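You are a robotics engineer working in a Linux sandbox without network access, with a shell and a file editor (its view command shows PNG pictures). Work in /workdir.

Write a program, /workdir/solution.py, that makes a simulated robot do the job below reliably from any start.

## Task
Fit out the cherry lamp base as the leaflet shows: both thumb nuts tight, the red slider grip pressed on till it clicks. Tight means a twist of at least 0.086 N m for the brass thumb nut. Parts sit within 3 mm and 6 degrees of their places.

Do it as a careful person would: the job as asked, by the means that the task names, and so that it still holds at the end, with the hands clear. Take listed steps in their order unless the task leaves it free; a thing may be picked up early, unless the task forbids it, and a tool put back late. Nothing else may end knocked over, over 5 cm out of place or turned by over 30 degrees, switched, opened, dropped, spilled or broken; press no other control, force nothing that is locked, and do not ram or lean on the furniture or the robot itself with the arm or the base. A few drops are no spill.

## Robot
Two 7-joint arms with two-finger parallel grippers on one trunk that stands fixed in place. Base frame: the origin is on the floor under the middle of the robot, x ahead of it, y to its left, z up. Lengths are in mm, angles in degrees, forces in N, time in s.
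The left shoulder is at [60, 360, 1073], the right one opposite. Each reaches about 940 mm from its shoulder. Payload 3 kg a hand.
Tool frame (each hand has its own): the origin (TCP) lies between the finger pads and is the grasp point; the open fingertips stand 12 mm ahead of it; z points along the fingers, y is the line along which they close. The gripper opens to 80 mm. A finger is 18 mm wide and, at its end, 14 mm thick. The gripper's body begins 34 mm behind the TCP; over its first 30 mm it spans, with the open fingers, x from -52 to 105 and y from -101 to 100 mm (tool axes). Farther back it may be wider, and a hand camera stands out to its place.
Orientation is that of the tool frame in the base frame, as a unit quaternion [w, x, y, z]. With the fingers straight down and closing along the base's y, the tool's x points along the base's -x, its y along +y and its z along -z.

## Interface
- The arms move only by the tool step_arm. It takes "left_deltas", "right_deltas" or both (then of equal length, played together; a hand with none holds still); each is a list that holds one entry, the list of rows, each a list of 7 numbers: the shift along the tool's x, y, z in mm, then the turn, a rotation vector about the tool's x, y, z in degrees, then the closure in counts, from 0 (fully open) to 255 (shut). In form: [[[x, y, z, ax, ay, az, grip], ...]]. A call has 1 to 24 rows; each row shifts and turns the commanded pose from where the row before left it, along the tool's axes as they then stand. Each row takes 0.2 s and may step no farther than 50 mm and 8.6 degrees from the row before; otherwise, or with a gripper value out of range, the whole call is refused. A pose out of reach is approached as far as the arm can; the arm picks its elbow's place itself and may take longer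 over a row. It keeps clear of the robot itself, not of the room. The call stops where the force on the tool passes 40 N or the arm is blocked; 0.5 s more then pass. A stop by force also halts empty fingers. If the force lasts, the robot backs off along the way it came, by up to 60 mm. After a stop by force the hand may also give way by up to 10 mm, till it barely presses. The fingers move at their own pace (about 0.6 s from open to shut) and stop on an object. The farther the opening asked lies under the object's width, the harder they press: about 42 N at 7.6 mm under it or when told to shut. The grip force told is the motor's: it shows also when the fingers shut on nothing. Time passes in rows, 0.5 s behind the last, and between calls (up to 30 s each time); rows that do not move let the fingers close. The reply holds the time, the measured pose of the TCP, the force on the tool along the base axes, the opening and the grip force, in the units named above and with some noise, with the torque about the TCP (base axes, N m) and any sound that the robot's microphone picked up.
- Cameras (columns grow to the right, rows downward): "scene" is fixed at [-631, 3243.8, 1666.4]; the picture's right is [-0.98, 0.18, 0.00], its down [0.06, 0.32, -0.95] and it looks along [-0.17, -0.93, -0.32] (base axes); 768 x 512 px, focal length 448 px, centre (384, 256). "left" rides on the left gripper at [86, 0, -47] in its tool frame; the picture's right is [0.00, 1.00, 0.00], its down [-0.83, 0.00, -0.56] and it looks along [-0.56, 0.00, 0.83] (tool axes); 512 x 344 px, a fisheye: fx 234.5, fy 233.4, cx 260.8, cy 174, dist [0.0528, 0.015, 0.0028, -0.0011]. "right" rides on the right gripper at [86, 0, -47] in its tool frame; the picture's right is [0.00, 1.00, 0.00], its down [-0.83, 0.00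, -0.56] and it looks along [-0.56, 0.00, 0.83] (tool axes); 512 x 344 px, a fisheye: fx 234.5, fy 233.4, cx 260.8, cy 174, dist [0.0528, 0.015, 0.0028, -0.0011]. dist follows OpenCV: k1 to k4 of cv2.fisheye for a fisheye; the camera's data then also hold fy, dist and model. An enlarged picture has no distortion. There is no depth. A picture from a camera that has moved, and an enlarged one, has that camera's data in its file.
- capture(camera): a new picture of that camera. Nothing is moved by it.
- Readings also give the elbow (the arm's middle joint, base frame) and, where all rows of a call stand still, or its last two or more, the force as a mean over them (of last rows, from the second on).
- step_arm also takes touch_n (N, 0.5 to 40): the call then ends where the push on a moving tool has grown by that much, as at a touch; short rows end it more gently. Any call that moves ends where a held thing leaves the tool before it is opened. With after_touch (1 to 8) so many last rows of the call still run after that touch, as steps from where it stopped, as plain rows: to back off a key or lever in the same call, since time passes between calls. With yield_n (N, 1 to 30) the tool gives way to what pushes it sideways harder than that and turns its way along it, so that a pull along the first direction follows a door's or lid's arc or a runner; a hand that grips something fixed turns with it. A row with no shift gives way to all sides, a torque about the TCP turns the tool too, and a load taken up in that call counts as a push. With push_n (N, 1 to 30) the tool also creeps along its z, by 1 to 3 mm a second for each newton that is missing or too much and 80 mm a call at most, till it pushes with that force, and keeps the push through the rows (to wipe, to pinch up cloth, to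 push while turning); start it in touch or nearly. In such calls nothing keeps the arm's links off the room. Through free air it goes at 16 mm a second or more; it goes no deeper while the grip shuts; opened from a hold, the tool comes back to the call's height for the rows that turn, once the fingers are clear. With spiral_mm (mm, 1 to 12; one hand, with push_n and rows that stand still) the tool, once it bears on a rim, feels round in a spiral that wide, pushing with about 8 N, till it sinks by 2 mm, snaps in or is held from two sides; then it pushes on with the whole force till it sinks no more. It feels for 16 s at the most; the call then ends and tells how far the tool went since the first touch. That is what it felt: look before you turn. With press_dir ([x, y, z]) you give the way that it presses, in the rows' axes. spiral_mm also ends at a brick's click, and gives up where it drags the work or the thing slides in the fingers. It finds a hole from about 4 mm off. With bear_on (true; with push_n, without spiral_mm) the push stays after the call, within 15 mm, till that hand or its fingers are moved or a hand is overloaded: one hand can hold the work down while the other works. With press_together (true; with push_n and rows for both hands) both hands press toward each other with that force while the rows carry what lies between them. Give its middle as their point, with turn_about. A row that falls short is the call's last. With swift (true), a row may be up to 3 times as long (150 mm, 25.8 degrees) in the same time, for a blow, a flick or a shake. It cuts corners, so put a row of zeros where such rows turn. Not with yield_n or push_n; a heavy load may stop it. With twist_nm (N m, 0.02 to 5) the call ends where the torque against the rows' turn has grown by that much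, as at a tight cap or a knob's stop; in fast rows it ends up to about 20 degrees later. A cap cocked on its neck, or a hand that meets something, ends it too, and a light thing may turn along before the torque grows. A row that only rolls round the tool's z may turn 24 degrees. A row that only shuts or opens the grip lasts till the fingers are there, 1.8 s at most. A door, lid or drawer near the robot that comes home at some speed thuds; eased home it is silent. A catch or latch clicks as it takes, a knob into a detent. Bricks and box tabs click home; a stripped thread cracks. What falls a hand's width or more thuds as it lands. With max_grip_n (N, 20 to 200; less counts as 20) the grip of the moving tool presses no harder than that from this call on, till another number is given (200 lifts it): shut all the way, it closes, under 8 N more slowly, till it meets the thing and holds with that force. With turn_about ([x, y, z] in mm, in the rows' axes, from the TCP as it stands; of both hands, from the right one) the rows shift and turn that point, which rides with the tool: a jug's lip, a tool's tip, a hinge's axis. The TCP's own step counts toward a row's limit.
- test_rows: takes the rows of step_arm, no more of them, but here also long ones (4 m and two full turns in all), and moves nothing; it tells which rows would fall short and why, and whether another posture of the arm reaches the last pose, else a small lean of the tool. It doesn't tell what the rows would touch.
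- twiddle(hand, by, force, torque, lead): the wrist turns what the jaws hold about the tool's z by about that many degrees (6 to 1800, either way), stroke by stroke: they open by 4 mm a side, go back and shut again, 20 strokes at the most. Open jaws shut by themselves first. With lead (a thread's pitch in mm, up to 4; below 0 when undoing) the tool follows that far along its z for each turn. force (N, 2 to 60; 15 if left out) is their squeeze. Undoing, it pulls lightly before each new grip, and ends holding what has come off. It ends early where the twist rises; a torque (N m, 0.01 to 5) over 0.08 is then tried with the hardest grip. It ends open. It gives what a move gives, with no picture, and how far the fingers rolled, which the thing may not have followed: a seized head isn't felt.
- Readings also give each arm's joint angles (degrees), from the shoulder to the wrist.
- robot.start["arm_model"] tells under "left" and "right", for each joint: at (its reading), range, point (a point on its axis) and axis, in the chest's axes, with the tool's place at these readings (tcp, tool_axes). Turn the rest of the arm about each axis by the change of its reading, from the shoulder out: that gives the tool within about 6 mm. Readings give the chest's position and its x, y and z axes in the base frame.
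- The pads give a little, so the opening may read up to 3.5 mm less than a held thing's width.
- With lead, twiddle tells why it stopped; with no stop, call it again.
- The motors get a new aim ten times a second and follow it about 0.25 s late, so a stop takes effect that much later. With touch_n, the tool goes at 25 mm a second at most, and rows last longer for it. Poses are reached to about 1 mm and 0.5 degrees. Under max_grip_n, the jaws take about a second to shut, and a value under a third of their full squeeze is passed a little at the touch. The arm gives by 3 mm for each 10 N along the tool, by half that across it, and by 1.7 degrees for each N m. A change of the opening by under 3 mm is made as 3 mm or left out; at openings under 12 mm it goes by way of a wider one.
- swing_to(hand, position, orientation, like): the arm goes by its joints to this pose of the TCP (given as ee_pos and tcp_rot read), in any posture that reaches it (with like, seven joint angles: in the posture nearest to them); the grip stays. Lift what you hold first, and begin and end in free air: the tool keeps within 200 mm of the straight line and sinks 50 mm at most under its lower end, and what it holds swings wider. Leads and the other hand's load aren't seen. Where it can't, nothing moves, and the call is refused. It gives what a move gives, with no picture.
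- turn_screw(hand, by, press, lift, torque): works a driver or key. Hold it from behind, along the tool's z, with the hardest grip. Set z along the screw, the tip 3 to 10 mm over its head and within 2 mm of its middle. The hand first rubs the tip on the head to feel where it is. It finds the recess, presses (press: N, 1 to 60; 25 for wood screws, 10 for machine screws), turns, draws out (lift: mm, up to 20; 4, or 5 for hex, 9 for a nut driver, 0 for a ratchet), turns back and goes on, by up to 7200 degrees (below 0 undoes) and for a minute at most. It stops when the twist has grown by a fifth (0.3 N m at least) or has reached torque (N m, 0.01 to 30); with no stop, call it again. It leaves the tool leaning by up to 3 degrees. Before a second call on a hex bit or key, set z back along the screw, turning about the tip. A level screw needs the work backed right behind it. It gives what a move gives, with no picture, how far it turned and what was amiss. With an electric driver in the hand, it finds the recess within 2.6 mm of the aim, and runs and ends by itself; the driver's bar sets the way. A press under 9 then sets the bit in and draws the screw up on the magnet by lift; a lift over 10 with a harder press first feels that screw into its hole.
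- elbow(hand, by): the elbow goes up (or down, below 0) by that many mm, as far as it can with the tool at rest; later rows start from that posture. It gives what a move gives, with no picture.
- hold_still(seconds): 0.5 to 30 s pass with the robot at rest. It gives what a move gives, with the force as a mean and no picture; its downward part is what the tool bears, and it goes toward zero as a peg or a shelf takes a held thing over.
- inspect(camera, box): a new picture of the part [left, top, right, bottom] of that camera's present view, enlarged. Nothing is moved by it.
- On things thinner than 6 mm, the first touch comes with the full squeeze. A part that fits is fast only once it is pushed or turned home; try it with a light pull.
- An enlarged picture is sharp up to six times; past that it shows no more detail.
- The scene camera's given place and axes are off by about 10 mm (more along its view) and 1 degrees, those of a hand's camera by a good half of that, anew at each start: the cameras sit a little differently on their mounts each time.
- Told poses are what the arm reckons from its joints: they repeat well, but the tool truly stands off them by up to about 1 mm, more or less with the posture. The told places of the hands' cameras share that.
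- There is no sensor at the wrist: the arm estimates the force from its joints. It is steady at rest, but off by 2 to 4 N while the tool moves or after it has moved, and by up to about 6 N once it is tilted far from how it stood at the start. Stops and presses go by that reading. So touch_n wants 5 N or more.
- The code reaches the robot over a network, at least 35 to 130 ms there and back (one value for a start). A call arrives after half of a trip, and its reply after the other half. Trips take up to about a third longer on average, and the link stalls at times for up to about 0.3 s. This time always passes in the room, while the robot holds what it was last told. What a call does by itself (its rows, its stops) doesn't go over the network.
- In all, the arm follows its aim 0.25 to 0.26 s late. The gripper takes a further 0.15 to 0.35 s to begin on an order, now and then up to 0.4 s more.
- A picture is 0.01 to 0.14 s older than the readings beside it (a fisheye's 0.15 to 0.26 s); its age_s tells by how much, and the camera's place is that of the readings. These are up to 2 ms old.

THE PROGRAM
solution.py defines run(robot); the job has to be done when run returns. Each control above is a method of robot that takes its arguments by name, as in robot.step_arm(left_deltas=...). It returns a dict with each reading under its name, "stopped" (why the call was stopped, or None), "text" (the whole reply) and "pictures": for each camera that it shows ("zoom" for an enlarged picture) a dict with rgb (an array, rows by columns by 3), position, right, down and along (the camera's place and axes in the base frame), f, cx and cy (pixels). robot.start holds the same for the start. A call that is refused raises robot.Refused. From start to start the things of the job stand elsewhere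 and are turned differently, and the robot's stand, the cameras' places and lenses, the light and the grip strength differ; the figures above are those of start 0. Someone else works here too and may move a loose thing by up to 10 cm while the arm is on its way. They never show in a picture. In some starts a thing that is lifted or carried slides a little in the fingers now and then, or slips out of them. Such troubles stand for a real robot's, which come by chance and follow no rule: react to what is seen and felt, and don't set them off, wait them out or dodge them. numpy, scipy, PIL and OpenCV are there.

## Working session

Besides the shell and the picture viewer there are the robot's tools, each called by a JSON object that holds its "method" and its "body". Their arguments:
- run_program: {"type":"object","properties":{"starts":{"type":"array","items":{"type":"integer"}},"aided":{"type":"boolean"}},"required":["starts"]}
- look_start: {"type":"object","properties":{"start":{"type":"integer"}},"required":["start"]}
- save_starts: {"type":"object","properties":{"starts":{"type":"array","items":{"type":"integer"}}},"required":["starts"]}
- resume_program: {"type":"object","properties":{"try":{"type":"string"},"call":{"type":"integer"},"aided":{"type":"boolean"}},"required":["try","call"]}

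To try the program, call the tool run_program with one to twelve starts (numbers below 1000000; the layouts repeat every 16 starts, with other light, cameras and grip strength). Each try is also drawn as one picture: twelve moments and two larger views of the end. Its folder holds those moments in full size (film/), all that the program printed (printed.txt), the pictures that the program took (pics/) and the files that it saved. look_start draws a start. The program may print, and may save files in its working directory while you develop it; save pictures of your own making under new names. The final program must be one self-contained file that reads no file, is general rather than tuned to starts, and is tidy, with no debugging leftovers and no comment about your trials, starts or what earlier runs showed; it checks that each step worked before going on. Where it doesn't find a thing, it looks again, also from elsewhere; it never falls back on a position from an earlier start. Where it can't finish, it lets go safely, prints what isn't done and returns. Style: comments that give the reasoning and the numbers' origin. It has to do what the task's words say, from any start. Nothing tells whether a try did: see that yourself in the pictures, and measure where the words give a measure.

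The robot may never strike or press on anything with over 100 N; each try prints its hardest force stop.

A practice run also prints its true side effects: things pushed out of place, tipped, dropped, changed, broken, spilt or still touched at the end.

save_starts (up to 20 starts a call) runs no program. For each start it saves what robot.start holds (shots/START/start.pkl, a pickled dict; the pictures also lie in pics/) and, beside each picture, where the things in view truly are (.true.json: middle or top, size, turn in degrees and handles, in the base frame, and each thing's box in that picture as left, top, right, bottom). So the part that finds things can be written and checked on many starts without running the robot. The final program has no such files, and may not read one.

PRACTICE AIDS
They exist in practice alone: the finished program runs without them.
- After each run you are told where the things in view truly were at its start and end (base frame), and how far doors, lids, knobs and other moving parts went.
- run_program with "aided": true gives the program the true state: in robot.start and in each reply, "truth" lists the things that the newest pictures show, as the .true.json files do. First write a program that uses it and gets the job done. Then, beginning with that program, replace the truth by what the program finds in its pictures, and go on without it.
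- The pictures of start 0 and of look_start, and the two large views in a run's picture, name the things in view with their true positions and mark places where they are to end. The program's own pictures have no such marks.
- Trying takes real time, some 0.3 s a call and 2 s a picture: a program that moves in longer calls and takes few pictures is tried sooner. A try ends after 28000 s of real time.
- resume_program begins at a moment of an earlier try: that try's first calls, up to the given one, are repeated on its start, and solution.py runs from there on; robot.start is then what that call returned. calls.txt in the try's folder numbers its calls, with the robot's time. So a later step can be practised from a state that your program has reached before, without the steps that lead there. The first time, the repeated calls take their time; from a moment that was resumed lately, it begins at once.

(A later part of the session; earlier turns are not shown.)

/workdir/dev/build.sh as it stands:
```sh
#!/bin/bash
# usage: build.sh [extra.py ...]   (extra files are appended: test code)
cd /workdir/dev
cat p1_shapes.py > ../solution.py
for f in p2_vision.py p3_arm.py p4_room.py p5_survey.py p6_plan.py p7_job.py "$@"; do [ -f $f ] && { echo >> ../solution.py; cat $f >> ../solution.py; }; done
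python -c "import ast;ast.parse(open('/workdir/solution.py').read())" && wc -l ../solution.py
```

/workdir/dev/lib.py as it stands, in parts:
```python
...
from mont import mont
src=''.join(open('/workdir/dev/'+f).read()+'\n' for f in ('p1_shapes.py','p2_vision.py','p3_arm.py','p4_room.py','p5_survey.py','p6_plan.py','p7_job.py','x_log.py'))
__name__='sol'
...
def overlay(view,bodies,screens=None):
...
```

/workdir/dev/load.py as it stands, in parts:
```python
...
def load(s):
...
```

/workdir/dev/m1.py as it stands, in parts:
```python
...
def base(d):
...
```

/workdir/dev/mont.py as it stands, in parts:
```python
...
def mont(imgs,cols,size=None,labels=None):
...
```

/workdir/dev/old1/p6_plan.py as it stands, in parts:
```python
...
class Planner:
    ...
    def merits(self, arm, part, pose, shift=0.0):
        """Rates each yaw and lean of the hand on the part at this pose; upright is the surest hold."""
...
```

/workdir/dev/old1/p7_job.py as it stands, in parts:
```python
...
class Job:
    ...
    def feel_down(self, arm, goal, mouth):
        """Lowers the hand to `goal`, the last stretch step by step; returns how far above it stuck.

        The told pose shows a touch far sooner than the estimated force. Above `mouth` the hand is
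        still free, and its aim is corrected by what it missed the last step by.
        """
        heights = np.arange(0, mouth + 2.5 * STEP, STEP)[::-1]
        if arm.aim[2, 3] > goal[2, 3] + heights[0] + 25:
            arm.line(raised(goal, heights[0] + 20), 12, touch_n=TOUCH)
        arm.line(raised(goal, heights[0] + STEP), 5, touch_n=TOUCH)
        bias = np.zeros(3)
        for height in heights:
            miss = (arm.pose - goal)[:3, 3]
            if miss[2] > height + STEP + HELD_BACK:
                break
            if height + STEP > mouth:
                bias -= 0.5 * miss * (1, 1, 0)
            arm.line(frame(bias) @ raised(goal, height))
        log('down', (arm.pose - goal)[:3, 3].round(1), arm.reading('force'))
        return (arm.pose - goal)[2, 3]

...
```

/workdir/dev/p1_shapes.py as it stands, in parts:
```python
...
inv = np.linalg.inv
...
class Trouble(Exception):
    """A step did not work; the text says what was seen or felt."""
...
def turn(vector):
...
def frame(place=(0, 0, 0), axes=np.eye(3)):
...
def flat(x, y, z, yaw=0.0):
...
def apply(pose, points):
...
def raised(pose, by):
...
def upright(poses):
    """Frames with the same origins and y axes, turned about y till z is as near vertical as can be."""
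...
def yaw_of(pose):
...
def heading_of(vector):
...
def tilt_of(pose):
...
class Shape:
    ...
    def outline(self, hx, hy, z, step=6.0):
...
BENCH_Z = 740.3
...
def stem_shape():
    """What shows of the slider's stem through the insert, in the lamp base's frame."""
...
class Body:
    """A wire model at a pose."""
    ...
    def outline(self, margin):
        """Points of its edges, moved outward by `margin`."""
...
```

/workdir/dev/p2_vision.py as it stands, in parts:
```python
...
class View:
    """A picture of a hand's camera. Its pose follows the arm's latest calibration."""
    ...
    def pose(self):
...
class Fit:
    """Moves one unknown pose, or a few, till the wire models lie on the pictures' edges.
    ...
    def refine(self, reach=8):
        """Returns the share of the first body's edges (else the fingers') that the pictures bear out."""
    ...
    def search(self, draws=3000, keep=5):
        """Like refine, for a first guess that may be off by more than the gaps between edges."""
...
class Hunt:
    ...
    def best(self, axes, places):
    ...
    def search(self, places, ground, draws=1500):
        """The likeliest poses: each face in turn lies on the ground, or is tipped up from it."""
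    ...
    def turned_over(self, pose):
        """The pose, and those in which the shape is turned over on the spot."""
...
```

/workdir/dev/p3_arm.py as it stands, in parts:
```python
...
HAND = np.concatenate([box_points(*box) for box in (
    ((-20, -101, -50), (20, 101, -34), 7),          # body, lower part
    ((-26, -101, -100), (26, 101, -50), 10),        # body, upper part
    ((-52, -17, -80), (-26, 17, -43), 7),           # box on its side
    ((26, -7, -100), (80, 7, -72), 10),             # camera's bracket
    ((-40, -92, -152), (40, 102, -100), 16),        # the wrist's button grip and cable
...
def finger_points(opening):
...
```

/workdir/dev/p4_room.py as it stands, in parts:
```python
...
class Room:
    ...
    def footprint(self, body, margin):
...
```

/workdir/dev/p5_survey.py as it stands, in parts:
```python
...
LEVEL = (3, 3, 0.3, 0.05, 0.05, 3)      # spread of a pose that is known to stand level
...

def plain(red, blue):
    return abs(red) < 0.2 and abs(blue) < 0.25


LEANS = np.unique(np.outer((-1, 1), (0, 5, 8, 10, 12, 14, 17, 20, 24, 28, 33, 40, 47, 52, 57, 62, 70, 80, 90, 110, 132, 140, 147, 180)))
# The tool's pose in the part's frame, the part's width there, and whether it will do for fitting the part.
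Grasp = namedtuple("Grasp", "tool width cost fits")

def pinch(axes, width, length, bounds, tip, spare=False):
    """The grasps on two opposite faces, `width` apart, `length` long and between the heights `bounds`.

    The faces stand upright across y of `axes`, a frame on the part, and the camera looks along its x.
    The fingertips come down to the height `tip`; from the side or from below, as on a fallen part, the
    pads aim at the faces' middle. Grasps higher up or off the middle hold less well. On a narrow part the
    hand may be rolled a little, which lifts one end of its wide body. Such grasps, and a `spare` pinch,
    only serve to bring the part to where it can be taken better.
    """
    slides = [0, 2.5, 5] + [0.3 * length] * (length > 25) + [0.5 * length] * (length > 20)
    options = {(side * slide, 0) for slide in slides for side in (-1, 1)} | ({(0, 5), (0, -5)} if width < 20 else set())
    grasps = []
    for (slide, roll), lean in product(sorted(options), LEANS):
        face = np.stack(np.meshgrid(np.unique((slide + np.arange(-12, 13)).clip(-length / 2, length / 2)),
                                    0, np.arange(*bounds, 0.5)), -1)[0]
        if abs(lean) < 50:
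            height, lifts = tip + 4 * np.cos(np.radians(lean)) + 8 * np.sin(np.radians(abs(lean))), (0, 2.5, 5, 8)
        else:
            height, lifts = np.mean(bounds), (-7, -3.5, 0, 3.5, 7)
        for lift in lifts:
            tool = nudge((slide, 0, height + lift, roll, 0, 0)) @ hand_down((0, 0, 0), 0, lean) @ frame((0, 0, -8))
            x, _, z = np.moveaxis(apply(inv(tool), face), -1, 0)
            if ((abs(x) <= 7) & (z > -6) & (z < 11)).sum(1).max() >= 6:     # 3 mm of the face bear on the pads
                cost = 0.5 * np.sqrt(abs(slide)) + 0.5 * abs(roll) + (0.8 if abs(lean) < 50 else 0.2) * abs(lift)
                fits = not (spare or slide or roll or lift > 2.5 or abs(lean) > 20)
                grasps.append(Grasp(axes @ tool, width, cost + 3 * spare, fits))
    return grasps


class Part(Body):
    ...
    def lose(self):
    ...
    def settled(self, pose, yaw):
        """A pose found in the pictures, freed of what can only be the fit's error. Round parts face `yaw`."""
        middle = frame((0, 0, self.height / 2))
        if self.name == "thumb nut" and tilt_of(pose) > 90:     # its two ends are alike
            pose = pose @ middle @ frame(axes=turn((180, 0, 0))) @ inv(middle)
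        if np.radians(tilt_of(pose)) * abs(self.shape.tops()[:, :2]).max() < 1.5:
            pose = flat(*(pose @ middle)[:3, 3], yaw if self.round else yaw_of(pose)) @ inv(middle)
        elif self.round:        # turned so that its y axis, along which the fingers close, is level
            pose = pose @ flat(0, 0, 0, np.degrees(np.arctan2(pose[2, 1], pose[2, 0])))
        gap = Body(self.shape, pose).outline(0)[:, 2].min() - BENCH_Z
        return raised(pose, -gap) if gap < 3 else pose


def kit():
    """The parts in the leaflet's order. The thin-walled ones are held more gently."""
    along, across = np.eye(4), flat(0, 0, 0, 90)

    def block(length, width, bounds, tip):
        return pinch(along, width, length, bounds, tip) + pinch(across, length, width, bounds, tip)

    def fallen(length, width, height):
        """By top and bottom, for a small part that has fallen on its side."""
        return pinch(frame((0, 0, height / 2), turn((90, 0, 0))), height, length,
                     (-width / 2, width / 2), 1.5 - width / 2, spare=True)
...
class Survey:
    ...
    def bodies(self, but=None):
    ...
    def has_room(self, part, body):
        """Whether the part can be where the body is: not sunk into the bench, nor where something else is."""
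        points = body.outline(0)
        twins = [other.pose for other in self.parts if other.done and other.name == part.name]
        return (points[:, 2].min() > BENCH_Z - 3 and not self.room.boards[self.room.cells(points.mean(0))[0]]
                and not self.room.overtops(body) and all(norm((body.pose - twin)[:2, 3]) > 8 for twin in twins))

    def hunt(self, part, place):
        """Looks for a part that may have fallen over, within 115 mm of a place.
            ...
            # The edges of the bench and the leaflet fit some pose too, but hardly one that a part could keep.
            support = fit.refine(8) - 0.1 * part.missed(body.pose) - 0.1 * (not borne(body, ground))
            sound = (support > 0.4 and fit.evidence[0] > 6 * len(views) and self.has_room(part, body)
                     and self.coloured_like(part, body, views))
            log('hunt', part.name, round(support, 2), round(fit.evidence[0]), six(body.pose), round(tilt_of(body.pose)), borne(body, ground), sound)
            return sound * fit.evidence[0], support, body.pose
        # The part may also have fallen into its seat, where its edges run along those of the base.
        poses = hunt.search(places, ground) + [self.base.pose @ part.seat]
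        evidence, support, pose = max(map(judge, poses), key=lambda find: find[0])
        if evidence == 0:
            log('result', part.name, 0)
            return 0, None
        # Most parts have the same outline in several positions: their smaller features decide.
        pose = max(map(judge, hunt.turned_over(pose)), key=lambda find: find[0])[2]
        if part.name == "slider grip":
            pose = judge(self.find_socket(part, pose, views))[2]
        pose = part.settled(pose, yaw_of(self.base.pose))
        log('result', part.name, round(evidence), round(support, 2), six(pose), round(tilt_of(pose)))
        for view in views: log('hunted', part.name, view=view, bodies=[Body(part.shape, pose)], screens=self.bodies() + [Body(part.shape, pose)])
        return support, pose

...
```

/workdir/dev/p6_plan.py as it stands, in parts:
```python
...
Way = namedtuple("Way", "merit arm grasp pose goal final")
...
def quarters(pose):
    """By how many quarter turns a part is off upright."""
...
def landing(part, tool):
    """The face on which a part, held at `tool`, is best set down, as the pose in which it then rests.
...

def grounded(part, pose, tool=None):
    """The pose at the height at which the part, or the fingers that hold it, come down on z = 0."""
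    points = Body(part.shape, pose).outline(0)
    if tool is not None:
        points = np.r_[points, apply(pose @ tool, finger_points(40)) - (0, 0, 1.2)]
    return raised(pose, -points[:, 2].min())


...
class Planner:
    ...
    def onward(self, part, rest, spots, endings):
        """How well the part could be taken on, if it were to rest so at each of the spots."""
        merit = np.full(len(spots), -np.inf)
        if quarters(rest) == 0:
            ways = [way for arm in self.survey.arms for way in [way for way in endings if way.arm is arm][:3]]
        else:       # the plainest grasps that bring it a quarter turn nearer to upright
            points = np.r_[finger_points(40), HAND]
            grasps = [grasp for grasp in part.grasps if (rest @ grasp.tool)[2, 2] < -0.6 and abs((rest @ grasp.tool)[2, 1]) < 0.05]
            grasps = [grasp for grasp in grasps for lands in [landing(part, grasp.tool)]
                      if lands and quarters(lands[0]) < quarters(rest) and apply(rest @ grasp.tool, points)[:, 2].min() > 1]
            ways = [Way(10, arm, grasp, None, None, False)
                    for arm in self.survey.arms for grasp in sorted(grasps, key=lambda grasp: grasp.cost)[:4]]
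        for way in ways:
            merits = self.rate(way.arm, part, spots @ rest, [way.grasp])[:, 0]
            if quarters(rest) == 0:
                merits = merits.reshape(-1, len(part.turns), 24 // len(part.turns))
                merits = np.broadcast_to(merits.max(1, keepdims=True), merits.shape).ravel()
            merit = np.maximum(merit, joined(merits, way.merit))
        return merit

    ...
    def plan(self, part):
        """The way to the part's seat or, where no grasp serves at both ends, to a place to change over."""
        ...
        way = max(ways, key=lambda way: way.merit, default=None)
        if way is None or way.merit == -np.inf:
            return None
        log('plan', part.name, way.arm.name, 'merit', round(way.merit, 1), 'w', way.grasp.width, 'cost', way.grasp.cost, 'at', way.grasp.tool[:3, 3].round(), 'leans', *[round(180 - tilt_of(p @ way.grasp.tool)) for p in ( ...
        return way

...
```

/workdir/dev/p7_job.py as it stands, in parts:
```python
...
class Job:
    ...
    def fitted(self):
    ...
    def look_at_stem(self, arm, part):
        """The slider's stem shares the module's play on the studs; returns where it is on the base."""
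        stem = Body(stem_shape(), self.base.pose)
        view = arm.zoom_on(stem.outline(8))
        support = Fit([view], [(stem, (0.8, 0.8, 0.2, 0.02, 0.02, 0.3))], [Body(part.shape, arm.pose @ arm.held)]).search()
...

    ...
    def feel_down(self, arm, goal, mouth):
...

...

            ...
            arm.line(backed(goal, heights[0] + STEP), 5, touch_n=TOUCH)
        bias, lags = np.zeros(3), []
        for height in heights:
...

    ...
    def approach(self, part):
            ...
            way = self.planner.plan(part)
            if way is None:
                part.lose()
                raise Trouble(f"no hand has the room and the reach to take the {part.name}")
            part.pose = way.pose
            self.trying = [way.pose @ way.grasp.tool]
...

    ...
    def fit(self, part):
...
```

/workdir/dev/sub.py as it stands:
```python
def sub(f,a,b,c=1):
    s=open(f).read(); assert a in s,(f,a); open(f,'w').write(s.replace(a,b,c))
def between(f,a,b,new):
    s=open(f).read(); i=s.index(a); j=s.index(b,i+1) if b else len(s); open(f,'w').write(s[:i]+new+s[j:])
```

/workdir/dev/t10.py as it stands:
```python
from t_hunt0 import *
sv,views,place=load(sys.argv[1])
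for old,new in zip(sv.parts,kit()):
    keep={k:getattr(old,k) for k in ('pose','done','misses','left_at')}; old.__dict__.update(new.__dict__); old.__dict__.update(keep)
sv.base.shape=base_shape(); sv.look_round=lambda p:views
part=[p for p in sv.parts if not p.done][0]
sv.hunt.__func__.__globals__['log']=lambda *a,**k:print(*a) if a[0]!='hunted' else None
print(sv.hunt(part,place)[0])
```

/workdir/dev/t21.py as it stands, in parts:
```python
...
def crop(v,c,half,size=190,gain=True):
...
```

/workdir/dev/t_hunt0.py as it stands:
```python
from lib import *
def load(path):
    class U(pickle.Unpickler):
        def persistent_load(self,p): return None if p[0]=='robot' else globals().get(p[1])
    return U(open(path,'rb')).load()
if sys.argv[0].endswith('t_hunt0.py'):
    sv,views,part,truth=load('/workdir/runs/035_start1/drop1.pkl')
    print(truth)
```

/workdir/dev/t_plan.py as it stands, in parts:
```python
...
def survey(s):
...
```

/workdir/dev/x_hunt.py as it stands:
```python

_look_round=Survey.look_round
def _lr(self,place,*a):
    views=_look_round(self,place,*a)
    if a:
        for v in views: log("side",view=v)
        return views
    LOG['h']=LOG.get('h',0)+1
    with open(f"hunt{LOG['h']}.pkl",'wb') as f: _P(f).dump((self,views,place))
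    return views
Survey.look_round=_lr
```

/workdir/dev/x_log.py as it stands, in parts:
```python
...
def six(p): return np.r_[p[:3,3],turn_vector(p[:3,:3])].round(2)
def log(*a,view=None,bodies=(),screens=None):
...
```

```bash
cd /workdir/runs; awk '/checkpoint slider grip/{p=1} p' 050_start95/log.txt | grep -v " hunt pierced\| hunted\|found " | sed -E 's/ cost .* leans/ leans/; s/yaws.*to / to /' | cut -c1-150; echo; awk '/checkpoint dimmer insert/{p=1} /checkpoint switch plate/{p=0} p' 050_start90/log.txt | grep -v " hunt switch\| hunted\|found " | sed -E 's/ cost .* leans/ leans/; s/yaws.*to / to /' | cut -c1-150
```

```text
[898 c481] checkpoint slider grip
[898 c481] plan pierced dome right merit 14.1 w 47.2 leans 0 0  to seat
[906 c485] sight pierced dome 0.6 [-0.35  0.35  0.01  0.    0.    0.  ] #50
[913 c490] down [ 0.1 -0.2  0.4] [-0.1, 0.9, 1.6] 0.1 0.3 -0.3
[916 c492] closed 45.4 47.2 26.9
[917 c494] load pierced dome 0.83 [ 0.21  0.01  0.34  0.    0.35 -0.  ] 45.4 w -0.01 0.35 #51
[920 c496]    STOP: step_arm stopped in row 5 (right hand): the held thing left the tool; the commanded pose is now the
[921 c497] checkpoint TROUBLE the right hand was stopped on its way up: stopped in row 5 (right hand): the held thing left the tool; the commanded pos
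[942 c513] result pierced dome 53 0.48 [ 535.6  -433.01  764.43  -92.47  -51.35  -91.74] 90
[942 c513] plan pierced dome right merit 3.6 w 47.2 leans 38 35  to (array([ 642., -377.]), 17)
[981 c518] sight pierced dome 0.36 [ 0.6  -0.05 -0.08 -0.    0.    0.  ] #56
[987 c523] down [-0.7  0.8 -0.1] [0.3, -0.1, 0.6] 0.6 -0.0 -0.6
[988 c524] closed 45.1 47.2 27.5
[990 c526] load pierced dome 0.41 [ 0.22  0.41  0.02 -0.   -0.65  0.  ] 45.1 w 0.02 0.27 #57
[999 c532] load pierced dome 0.52 [ 0.03 -0.02  0.14 -0.02 -0.52  0.  ] 45.1 #58
[1006 c539] down [-0.2 -0.1  1.1] [-0.2, 0.8, 1.9] 0.4 0.1 -0.2 0.2 0.3
[1032 c557] result pierced dome 57 0.48 [ 642.4  -376.55  777.81  173.55  -39.78   10.97] 173
[1032 c557] plan pierced dome right merit -1.6 w 47.2 leans 41 35  to (array([ 642., -377.]), 97)
[1071 c562] sight pierced dome 0.27 [ 1.98 -0.93  0.01 -0.   -0.    0.  ] #63
[1089 c575] result pierced dome 57 0.48 [ 642.78 -376.21  777.82  161.6   -70.78   11.35] 172
[1089 c575] plan pierced dome right merit -1.5 w 47.2 leans 40 35  to (array([ 642., -377.]), 97)
[1128 c580] sight pierced dome 0.32 [-0.07 -2.37 -0.01 -0.    0.   -0.  ] #68
[1146 c593] result pierced dome 59 0.49 [ 643.03 -376.73  777.77  169.14  -55.67    8.25] 174
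[1146 c593] plan pierced dome right merit -1.8 w 47.2 leans 43 35  to (array([ 642., -377.]), 97)
[1184 c598] sight pierced dome 0.29 [ 2.24 -0.78  0.    0.   -0.    0.  ] #73
[1202 c611] result pierced dome 0
[1261 c651] findbase 0.46 [ 0.25  0.5   0.36 -0.01 -0.01 -0.05]
[1284 c664] result pierced dome 57 0.48 [ 642.83 -376.24  777.8   167.31  -59.08   10.  ] 173
[1284 c664] plan pierced dome right merit -1.6 w 47.2 leans 41 35  to (array([ 642., -377.]), 97)
[1324 c669] sight pierced dome 0.17 [-0.04 -0.17  0.02 -0.   -0.    0.  ] #78
[1324 c669] checkpoint TROUBLE the pierced dome is never where it was seen
[1346 c686] result pierced dome 61 0.5 [ 608.81 -467.56  741.96   -1.6    -3.84  -45.18] 4
[1346 c686] plan pierced dome right merit 12.0 w 47.2 leans 4 0  to (array([ 642., -377.]), 0)
[1392 c696] sight pierced dome 0.4 [ 0.29  0.41 -0.03 -0.    0.   -0.  ] #83
[1398 c701] down [-0.2  0.3  0.2] [-1.0, 0.9, 1.7] 0.1 0.2 0.0
[1401 c703] closed 46.8 47.2 26.1
[1402 c705] load pierced dome 0.46 [-0.17  0.73 -0.39 -0.04 -0.02 -0.  ] 46.8 w -0.0 -1.22 #84
[1408 c710] load pierced dome 0.59 [-0.03 -0.23 -1.52  0.14  3.8   0.  ] 46.4 #85
[1416 c717] down [0.3 0.3 1. ] [-1.5, 0.2, 3.7] 0.3 0.2 0.2 0.5 0.0
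[1421 c721] plan pierced dome right merit 14.1 w 47.2 leans 0 0  to seat
[1426 c725] sight pierced dome 0.6 [-1.13 -0.56  0.03 -0.    0.    0.  ] #86
[1433 c730] down [0.3 0.  0.1] [-0.4, 0.3, 2.5] 0.3 0.3 0.2
[1435 c732] closed 46.4 47.2 26.9
[1436 c734] load pierced dome 0.82 [ 0.09  0.03  0.2  -0.    0.36  0.  ] 46.4 w -0.0 0.15 #87
[1443 c739] load pierced dome 0.81 [-0.04 -0.03  0.   -0.07 -0.01  0.  ] 46.4 #88
[1443 c740] base 0.55 [0.   0.16 0.   0.   0.   0.13] #89
[1454 c752] down [ 0.1 -0.1  0.5] [-0.7, -0.2, 1.9] 0.2 0.1 -0.4 0.1 0.2 0.0 0.1 0.0 0.1 0.2
[1460 c758] base 0.53 [ 0.52 -0.44  0.    0.   -0.    0.01] #90
[1460 c759] check pierced dome 0.55 [-0.32  0.22  0.85  0.43  0.05  0.  ] True #91
[1460 c759] checkpoint pierced dome

[301 c225] checkpoint dimmer insert
[301 c225] plan switch plate right merit 12.7 w 61.5 leans 0 0  to seat
[307 c229] sight switch plate 0.63 [ 0.33  0.05  0.28 -0.   -0.01 -0.04] #26
[314 c234] down [-0.1  0.3  0.4] [1.1, 2.1, 1.3] 0.4 -0.6 0.1
[317 c236] closed 61.8 61.5 27.1
[318 c238] load switch plate 0.61 [ 0.37  0.06  0.06 -0.05 -0.01  0.09] 61.8 w 0.0 0.47 #27
[325 c243] load switch plate 0.47 [ 0.06 -0.05 -0.05 -0.   -0.04  0.06] 61.8 #28
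[325 c244] base 0.59 [-0.22 -0.17 -0.   -0.    0.   -0.01] #29
[328 c245]    STOP: step_arm stopped in row 3 (right hand): the held thing left the tool; the commanded pose is now the
[328 c245] down [ 0.3  0.1 35.6] [-0.9, 0.6, 0.4] 19.1
[328 c246] checkpoint TROUBLE the switch plate has slipped out of the fingers
[349 c260] findbase 0.39 [ 0.12 -0.07  0.15  0.01  0.01  0.  ]
[349 c260] result switch plate 279 0.5 [ 779.77 -169.14  798.69  -13.39   14.18  -92.99] 17
[349 c260] plan switch plate right merit 4.5 w 20.5 leans 3 14  to (array([681.,  53.]), 0)
[389 c265] sight switch plate 0.61 [-0.16 -0.01  0.08 -0.01 -0.01 -0.01] #34
[395 c270] down [ 0.2 -0.7  0.2] [0.0, 1.4, 0.9] 0.2 0.4 -0.5
[397 c272] closed 20.6 20.5 28.0
[399 c274] load switch plate 0.38 [ 0.05  0.37  0.09 -0.06 -0.02  0.13] 20.6 w -0.0 0.26 #35
[405 c279] load switch plate 0.25 [-0.02 -0.02 -4.29 -0.17  2.5   0.1 ] 20.0 #36
[405 c279] checkpoint TROUBLE the switch plate does not sit in the fingers as it should
[416 c288] down [0.1 0.5 3.4] [-1.3, -1.2, 4.5] 0.9 0.1 0.3 0.4 1.9
[450 c309] result switch plate 198 0.67 [ 752.56   61.58  740.3    -0.     -0.   -120.19] 0
[450 c309] plan switch plate right merit 10.2 w 61.5 leans 5 5  to seat
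[492 c315] sight switch plate 0.6 [-0.62  0.1   0.2   0.01 -0.   -0.04] #41
[498 c320] down [ 0.   0.  -0.5] [0.6, 0.6, -0.3] 0.1 0.5 -0.1
[499 c321] closed 61.8 61.5 27.4
[501 c323] load switch plate 0.58 [-0.4   0.1  -0.09  0.05  0.02  0.11] 61.8 w 0.0 -0.56 #42
[510 c329] load switch plate 0.46 [ 0.15 -0.01 -2.92 -0.04 -0.06 -0.06] 61.5 #43
[510 c330] base 0.57 [-0.07  0.42  0.   -0.    0.    0.1 ] #44
[522 c343] down [ 0.  -0.4 -0.3] [0.7, 2.4, -1.6] 0.1 0.2 -0.5 0.5 0.0 -0.5 -0.3 -0.3 -0.2 -0.2 -0.2
[528 c348] base 0.53 [-0.01 -0.33  0.   -0.    0.   -0.12] #45
[528 c349] check switch plate 0.54 [ 0.12  0.21  0.75 -0.5  -0.21 -0.  ] True #46
```

```bash
cd /workdir/dev && cat > t23.py <<'EOF'
from t21 import *
ims=[];names=[]
d=sys.argv[1]; half=float(sys.argv[3]) if len(sys.argv)>3 else 45
for n in sys.argv[2].split(','):
    f=glob.glob(f'{d}/o{int(n):03d}_*.pkl')[0]
    x=pickle.load(open(f,'rb')); a=A(); a.camera_error=x['error']; a.camera_mount=x['mount']; v=View(x['data'],a,x['opening'])
    v.rgb=cv2.imread(f[:-3]+'jpg')[::-1,::-1,::-1]
    ims.append((255*(crop(v,np.r_[x['poses'][0][:2,3],758],half,330)/255)**1.5).astype(np.uint8)); names.append(f.split('/')[-1][:-4])
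cv2.imwrite('v.png',mont(ims,4,(330,330),names))
EOF
python t23.py ../runs/050_start95 53,54,56,57,59,60,61,62,63,78,80,81
```

```text
(no output)
```

View /workdir/dev/v.png

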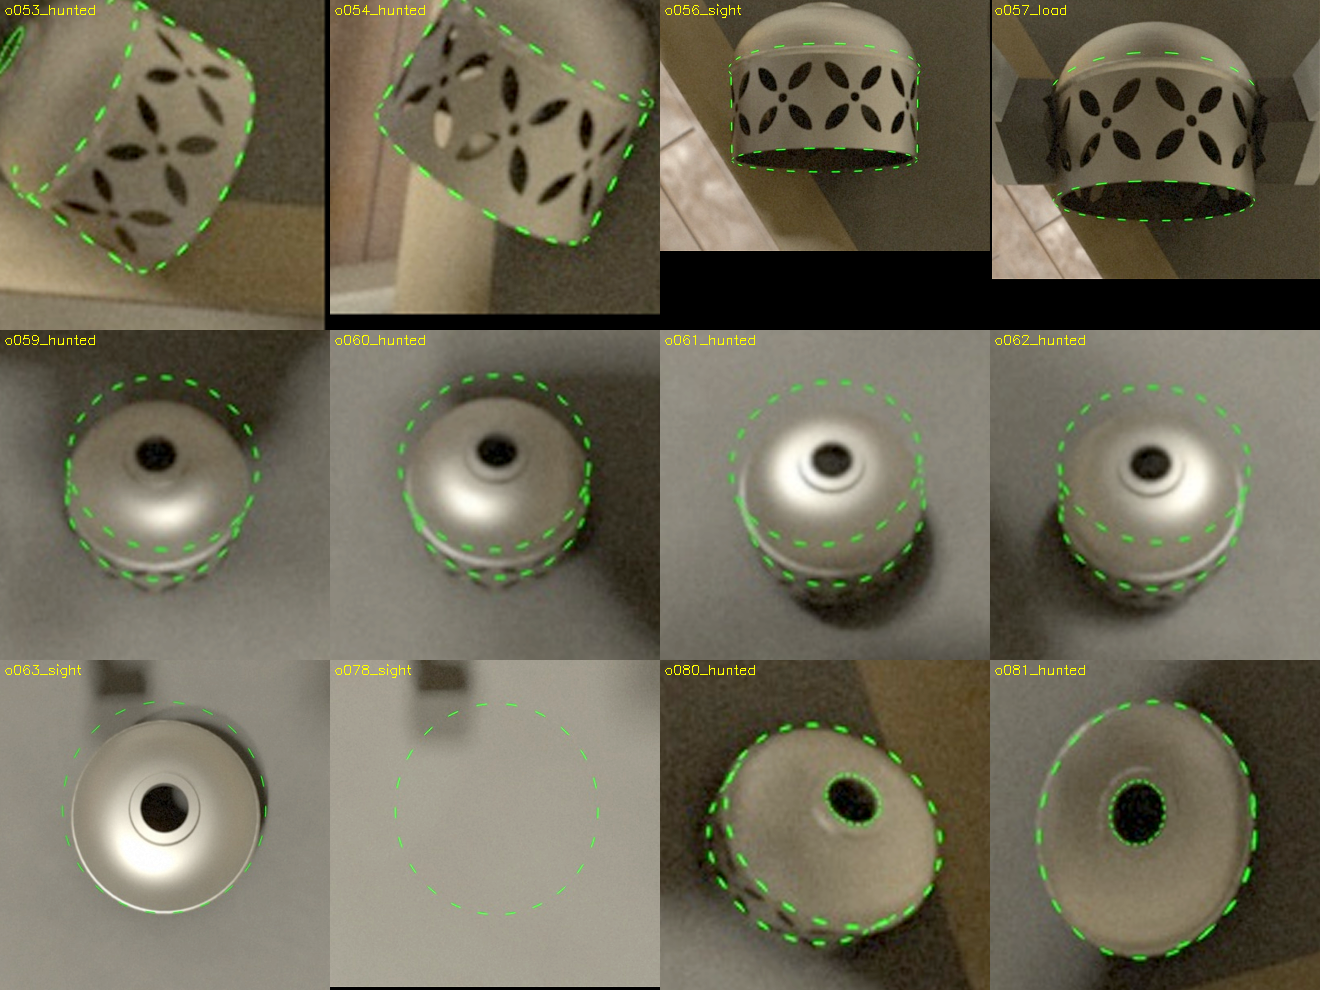

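```bash
cd /workdir/dev && grep "c557\] hunt p" ../runs/050_start95/log.txt | cut -c1-130; grep "c651\] found" ../runs/050_start95/log.txt; ls ../runs/050_start95/hunt*
```

```text
[1032 c557] hunt pierced dome 0.47 56 [ 645.59 -378.76  739.45   -1.34   -3.67  -38.56] 4 True True
[1032 c557] hunt pierced dome 0.48 57 [ 645.35 -379.47  739.16   -3.01   -3.4   -32.85] 4 True True
[1032 c557] hunt pierced dome 0.48 57 [ 645.51 -379.61  739.11   -3.17   -3.73  -32.09] 5 True False
[1032 c557] hunt pierced dome 0.48 57 [ 645.52 -378.67  739.45   -2.15   -2.95   -5.71] 4 True True
[1032 c557] hunt pierced dome 0.47 54 [ 645.33 -378.77  739.59   -3.24   -1.73   30.61] 4 True True
[1032 c557] hunt pierced dome 0.47 55 [ 645.66 -379.37  739.27    3.46   -5.74 -160.28] 5 True True
[1032 c557] hunt pierced dome 0.47 55 [ 645.6  -379.27  739.29    1.49   -5.38 -128.12] 4 True True
[1032 c557] hunt pierced dome 0.47 55 [ 645.25 -378.78  739.45   -3.85    0.39   95.14] 3 True True
[1032 c557] hunt pierced dome 0.47 55 [ 644.99 -378.82  739.46   -3.42    2.12  128.09] 3 True True
[1032 c557] hunt pierced dome 0.47 54 [ 646.17 -379.12  739.29    2.84   -5.56 -127.21] 5 True False
[1032 c557] hunt pierced dome 0.46 54 [ 646.4  -379.08  739.29    3.44   -5.68 -127.76] 5 True False
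[1032 c557] hunt pierced dome 0.47 55 [ 645.28 -379.15  739.37   -0.4    -4.55  -98.61] 4 True True
[1032 c557] hunt pierced dome 0.0 0 [ 819.88 -161.98  785.63    0.76    0.38  -89.51] 1 True False
[1032 c557] hunt pierced dome 0.29 7 [ 642.4  -376.55  774.58  171.24  -50.26   11.13] 173 True False
[1032 c557] hunt pierced dome 0.47 56 [ 645.78 -379.82  739.02   -3.35   -4.29  -32.83] 5 True False
[1032 c557] hunt pierced dome 0.23 -4 [ 631.6  -369.32  756.97   25.01   83.73  -29.48] 86 True False
[1032 c557] hunt pierced dome 0.25 1 [ 657.67 -387.98  758.08  -30.08  -94.2   -23.58] 98 True False
[1032 c557] hunt pierced dome 0.24 -2 [ 635.42 -392.82  756.13  -91.76   27.    -31.46] 94 True False
[1032 c557] hunt pierced dome 0.22 -5 [ 654.24 -363.87  755.72   84.56  -27.39  -22.09] 88 True False
[1261 c651] found pierced dome 1.00@[ 644.1 -378.1  740.2]
../runs/050_start95/hunt1.pkl
../runs/050_start95/hunt2.pkl
../runs/050_start95/hunt3.pkl
../runs/050_start95/hunt4.pkl
../runs/050_start95/hunt5.pkl
../runs/050_start95/hunt6.pkl
../runs/050_start95/hunt7.pkl
```

```bash
cd /workdir/dev && cat > t24.py <<'EOF'
from t21 import *
sv,views,place=load('/workdir/runs/050_start95/hunt2.pkl')
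part=sv.parts[7]; ims=[]
for spread in [LEVEL,(3,3,3,8,8,8)]:
    b=Body(part.shape,flat(644.1,-378.1,740.3)); fit=Fit(views,[(b,spread)],sv.bodies(part)); s=fit.refine(8)
    print(round(s,2),fit.evidence[0],six(b.pose),tilt_of(b.pose))
    for v in views:
        keep=v.rgb; v.rgb=overlay(v,[b])[::-1,::-1,::-1]; ims.append((255*(crop(v,(644,-378,758),38,330)/255)**1.5).astype(np.uint8)); v.rgb=keep
print([v.pose[:3,3].round() for v in views])
cv2.imwrite('v.png',mont(ims,4,(330,330),['']*8))
EOF
python t24.py
```

```text
0.44 48.7206701682112 [ 644.42 -377.9   740.25    0.      0.      0.  ] 0.000402433614197104
0.48 57.35978177220288 [ 645.3  -379.58  739.1    -3.99   -2.25    0.01] 4.577253297766106
[array([ 627., -276.,  959.]), array([ 539., -375.,  958.]), array([ 621., -478.,  958.]), array([ 743., -380.,  958.])]
```

View /workdir/dev/v.png

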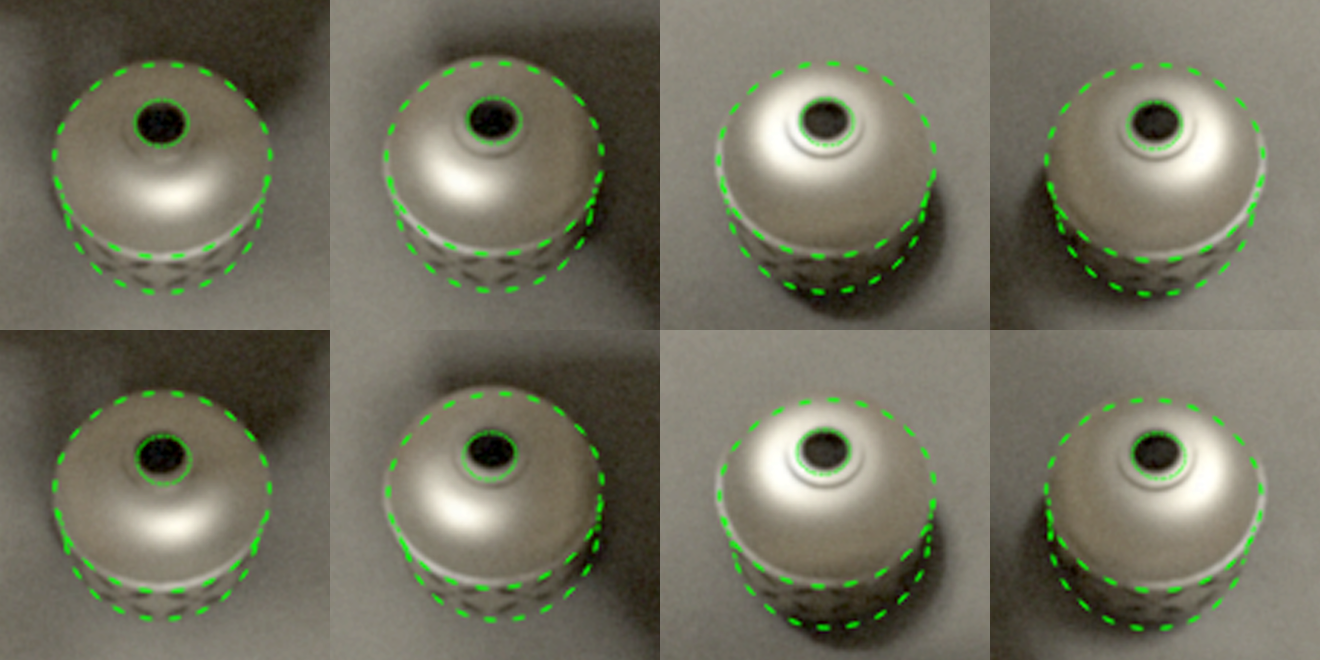

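```bash
cd /workdir/dev && python - <<'EOF'
from sub import *
f='p5_survey.py'
between(f,'        evidence, support, pose = max(map(judge, poses)','        if part.name == "slider grip":','''        best = max(map(judge, poses), key=lambda find: find[0])
        if best[0] == 0:
            log('result', part.name, 0)
            return 0, None
        # Most parts have the same outline in several positions: their smaller features decide.
        _, support, pose = max([best, *map(judge, hunt.turned_over(best[2]))], key=lambda find: find[0])
''')
sub(f,"round(evidence), round(support, 2), six(pose)","round(best[0]), round(support, 2), six(pose)")
sub(f,"points[:, 2].min() > BENCH_Z - 3 and","points[:, 2].min() > BENCH_Z - 4.5 and")
between(f,'''        middle = frame((0, 0, self.height / 2))
        if self.name == "thumb nut"''','''

def kit():''','''        def gap(pose):
            return Body(self.shape, pose).outline(0)[:, 2].min() - BENCH_Z
        middle = frame((0, 0, self.height / 2))
        if self.name == "thumb nut" and tilt_of(pose) > 90:     # its two ends are alike
            pose = pose @ middle @ frame(axes=turn((180, 0, 0))) @ inv(middle)
        # The base has low steps that can prop a part up a little; the bench has none.
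        if np.radians(tilt_of(pose)) * self.size[:2].max() < (6 if gap(pose) < 3 else 3):
            pose = flat(*(pose @ middle)[:3, 3], yaw if self.round else yaw_of(pose)) @ inv(middle)
        elif self.round:        # turned so that its y axis, along which the fingers close, is level
            pose = pose @ flat(0, 0, 0, heading_of(pose[2]))
        return raised(pose, -gap(pose)) if gap(pose) < 3 else pose
''')
sub('t10.py','lambda p:views','lambda p,*a:[] if a else views')
EOF
for i in 1 2 3 7; do python t10.py ../runs/050_start95/hunt$i.pkl | tail -2 | head -1; done; cd ../runs; for s in 85 86 87 96; do echo == $s; grep -E -B2 -A6 "TROUBLE" <(grep -v "\] hunt\|found \|socket\|side\|STOP" 050_start$s/log.txt) | sed -E 's/ cost .* leans/ leans/; s/yaws.*to / to /' | grep -v "down\|load" | cut -c1-130; done
```

```text
result pierced dome 53 0.48 [ 535.61 -433.01  764.43  -92.45  -51.35  -91.74] 90
result pierced dome 57 0.48 [ 644.65 -378.31  740.3     0.      0.    -89.51] 0
result pierced dome 59 0.48 [ 644.65 -378.34  740.3     0.      0.    -89.51] 0
result pierced dome 61 0.5 [ 607.94 -466.58  740.3     0.      0.    -89.56] 0
== 85
[81 c63] closed 0.0 42.6 16.2
[81 c63] checkpoint TROUBLE the fingers closed to 0.0 mm on the pocket liner, not to 42.6
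[116 c83] result pocket liner 146 0.65 [761.67  93.94 740.3    0.     0.    40.61] 0
[116 c83] plan pocket liner left merit 8.8 w 67.0 leans 0 0  to (array([722.,  63.]), 0)
[150 c87] sight pocket liner 0.59 [-0.47 -0.47  0.1  -0.   -0.    0.01] #6
[158 c93] closed 65.9 67.0 23.0
--
[334 c248] closed 61.8 61.5 22.9
[340 c253] checkpoint TROUBLE the right hand was stopped on its way up: stopped in row 5 (right hand): the held thing left the too
[364 c270] result switch plate 190 0.73 [ 841.57 -424.63  752.8     0.      0.     -2.16] 0
[364 c270] plan switch plate right merit 12.5 w 61.5 leans 0 0  to seat
[397 c274] sight switch plate 0.7 [ 0.15 -0.09 -0.01 -0.    0.01  0.02] #33
[406 c281] closed 61.8 61.5 22.6
== 86
[257 c217] closed 61.7 61.5 24.1
[263 c222] checkpoint TROUBLE the right hand was stopped on its way up: stopped in row 5 (right hand): the held thing left the too
[287 c239] result switch plate 196 0.72 [ 790.74 -490.54  748.95   14.5     0.32   -1.94] 15
[287 c239] plan switch plate right merit 2.8 w 20.5 leans 1 14  to (array([582., -48.]), 0)
[335 c249] sight switch plate 0.67 [ 0.46 -1.17  0.32  0.01 -0.01  0.11] #28
[344 c256] closed 20.6 20.5 23.9
== 87
[179 c137] closed 0.0 24.1 22.9
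[179 c137] checkpoint TROUBLE the fingers closed to 0.0 mm on the dimmer module, not to 24.1
[212 c157] result dimmer module 151 0.52 [753.64  91.45 740.3    0.     0.   148.73] 0
[212 c157] plan dimmer module left merit 8.7 w 24.1 leans 0 0  to (array([681.,  63.]), 0)
[250 c162] sight dimmer module 0.68 [-0.64  0.16  0.18 -0.   -0.01 -0.1 ] #15
[258 c169] closed 24.4 24.1 28.8
== 96
[378 c291] closed 14.6 15.8 30.2
[383 c296] checkpoint TROUBLE the right hand was stopped on its way up: stopped in row 4 (right hand): the held thing left the too
[406 c312] result thumb nut 40 0.51 [ 570.74 -129.64  740.3    -0.     -0.    -94.84] 0
[406 c312] plan thumb nut right merit 14.4 w 15.8 leans 0 0  to seat
[442 c317] sight thumb nut 0.7 [ 0.22 -0.15  0.04  0.   -0.   -0.  ] #37
[451 c324] closed 14.6 15.8 29.8
--
[977 c492] closed 46.5 47.2 29.6
[983 c497] checkpoint TROUBLE the right hand was stopped on its way up: stopped in row 5 (right hand): the held thing left the too
[994 c507] result pierced dome 43 0.58 [ 601.64 -494.58  740.3    -0.     -0.    -95.14] 0
[994 c507] plan pierced dome right merit 10.3 w 47.2 leans 12 12  to seat
[1022 c511] sight pierced dome 0.63 [-0.71  0.75  0.06  0.    0.   -0.  ] #60
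[1030 c517] closed 45.3 47.2 30.0
```

```bash
cd /workdir/dev && cat > final.py <<'EOF'
"""Builds the tidy solution.py from p1..p7: the same code without the development logging."""
import ast,re
files='p1_shapes.py p2_vision.py p3_arm.py p4_room.py p5_survey.py p6_plan.py p7_job.py'.split()
text='\n'.join(open('/workdir/dev/'+f).read() for f in files)
lines=[l for l in text.split('\n') if not re.match(r'\s*(log\(|for view in views: log\(|checkpoint\(|lags\.append)',l)]
text='\n'.join(lines).replace('bias, lags = np.zeros(3), []','bias = np.zeros(3)')
tree=ast.parse(text)
names={n.id for n in ast.walk(tree) if isinstance(n,ast.Name)}
assert not names&{'checkpoint','lags','open','pickle'} and not [n for n in ast.walk(tree) if isinstance(n,ast.Call) and getattr(n.func,'id','') in('log','six')]
open('/workdir/solution.py','w').write(text)
print(len(lines),'lines')
for i,l in enumerate(text.split('\n'),1):
    if len(l)>120: print(i,len(l),l)
EOF
python final.py; python -m pyflakes ../solution.py 2>&1 | head; python -m pycodestyle --version 2>&1 | head -1
```

```text
2292 lines
1133 122         mask = cv2.fillConvexPoly(np.zeros(self.SIZE, np.uint8), cv2.convexHull(np.c_[columns, rows].astype(np.int32)), 1)
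1273 136 LEANS = np.unique(np.outer((-1, 1), (0, 5, 8, 10, 12, 14, 17, 20, 24, 28, 33, 40, 47, 52, 57, 62, 70, 80, 90, 110, 132, 140, 147, 180)))
1386 121              + [grasp for x in (-44.5, 44.5) for grasp in pinch(flat(x, 0, 0, 90), 20.5, 18, (2, 7.5), 2.7, spare=True)],
1552 121             taken = np.any([self.room.footprint(body, 2) for body in self.bodies() if body not in self.fixtures], axis=0)
1808 131             grasps = [grasp for grasp in part.grasps if (rest @ grasp.tool)[2, 2] < -0.6 and abs((rest @ grasp.tool)[2, 1]) < 0.05]
1810 124                       if lands and quarters(lands[0]) < quarters(rest) and apply(rest @ grasp.tool, points)[:, 2].min() > 1]
1839 121                     ways.append(Way(merits.max(), arm, grasp, poses[here[:, i].argmax()], goals[merits.argmax()], False))
1966 125         screens = [*self.fitted(), Body(part.shape, self.base.pose @ part.seat if arm.held is None else arm.pose @ arm.held)]
1980 123         support = Fit([view], [(stem, (0.8, 0.8, 0.2, 0.02, 0.02, 0.3))], [Body(part.shape, arm.pose @ arm.held)]).search()
python3.13: No module named pyflakes
python3.13: No module named pycodestyle
```

```bash
cd /workdir/dev && python - <<'EOF'
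from sub import *
sub('p4_room.py','''        mask = cv2.fillConvexPoly(np.zeros(self.SIZE, np.uint8), cv2.convexHull(np.c_[columns, rows].astype(np.int32)), 1)
        return self.spread(mask, margin) > 0''','''        hull = cv2.convexHull(np.c_[columns, rows].astype(np.int32))
        return self.spread(cv2.fillConvexPoly(np.zeros(self.SIZE, np.uint8), hull, 1), margin) > 0''')
f='p5_survey.py'
between(f,'''

def plain(red, blue):''','''# The tool's pose in the part's frame''','''# Leans of the hand on a part: fine steps near upright, where they decide the reach, coarse ones for fallen parts.
LEANS = np.unique(np.outer((-1, 1), (0, 5, 8, 10, 12, 14, 17, 20, 24, 28, 33, 40,
                                     47, 52, 57, 62, 70, 80, 90, 110, 132, 140, 147, 180)))
''')
sub(f,'''def pinch(axes''','''def plain(red, blue):
    """The colour of the white, grey and steel parts."""
    return abs(red) < 0.2 and abs(blue) < 0.25


def pinch(axes''')
sub(f,'''             + [grasp for x in (-44.5, 44.5) for grasp in pinch(flat(x, 0, 0, 90), 20.5, 18, (2, 7.5), 2.7, spare=True)],
''','''             + [grasp for bar in (flat(-44.5, 0, 0, 90), flat(44.5, 0, 0, 90))
                for grasp in pinch(bar, 20.5, 18, (2, 7.5), 2.7, spare=True)],
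''')
sub(f,'''            taken = np.any([self.room.footprint(body, 2) for body in self.bodies() if body not in self.fixtures], axis=0)
''','''            known = [body for body in self.bodies() if body not in self.fixtures]
            taken = np.any([self.room.footprint(body, 2) for body in known], axis=0)
''')
f='p6_plan.py'
between(f,'''        else:       # the plainest grasps that''','''        for way in ways:''','''        else:
            grasps = sorted((grasp for grasp in part.grasps if rights(part, rest, grasp)), key=lambda grasp: grasp.cost)
            ways = [Way(10, arm, grasp, None, None, False) for arm in self.survey.arms for grasp in grasps[:4]]
''')
sub(f,'''def grounded(part''','''def rights(part, rest, grasp):
    """Whether a hand can so take a part that rests so on z = 0, and set it down a quarter turn nearer to upright."""
    hand = rest @ grasp.tool
    lands = hand[2, 2] < -0.6 and abs(hand[2, 1]) < 0.05 and landing(part, grasp.tool)
    return lands and quarters(lands[0]) < quarters(rest) and apply(hand, np.r_[finger_points(40), HAND])[:, 2].min() > 1


def grounded(part''')
sub(f,'''                    ways.append(Way(merits.max(), arm, grasp, poses[here[:, i].argmax()], goals[merits.argmax()], False))
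''','''                    start = poses[here[:, i].argmax()]
                    ways.append(Way(merits.max(), arm, grasp, start, goals[merits.argmax()], False))
''')
sub(f,'''        if way is None or way.merit == -np.inf:
            return None
''','''        if way is None or way.merit == -np.inf:
            part.lose()
            raise Trouble(f"no hand has the room and the reach to take the {part.name}")
''')
f='p7_job.py'
sub(f,'''            if way is None:
                part.lose()
                raise Trouble(f"no hand has the room and the reach to take the {part.name}")
''','')
sub(f,'''        screens = [*self.fitted(), Body(part.shape, self.base.pose @ part.seat if arm.held is None else arm.pose @ arm.held)]
''','''        pose = self.base.pose @ part.seat if arm.held is None else arm.pose @ arm.held
        screens = [*self.fitted(), Body(part.shape, pose)]
''')
sub(f,'''        stem = Body(stem_shape(), self.base.pose)
''','''        stem, held = Body(stem_shape(), self.base.pose), Body(part.shape, arm.pose @ arm.held)
''')
sub(f,"0.02, 0.02, 0.3))], [Body(part.shape, arm.pose @ arm.held)]).search()","0.02, 0.02, 0.3))], [held]).search()")
EOF
python final.py; ./build.sh x_log.py x_hunt.py; rm -f ../runs/050_*/hunt*.pkl
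```

```text
2298 lines
2379 ../solution.py
```

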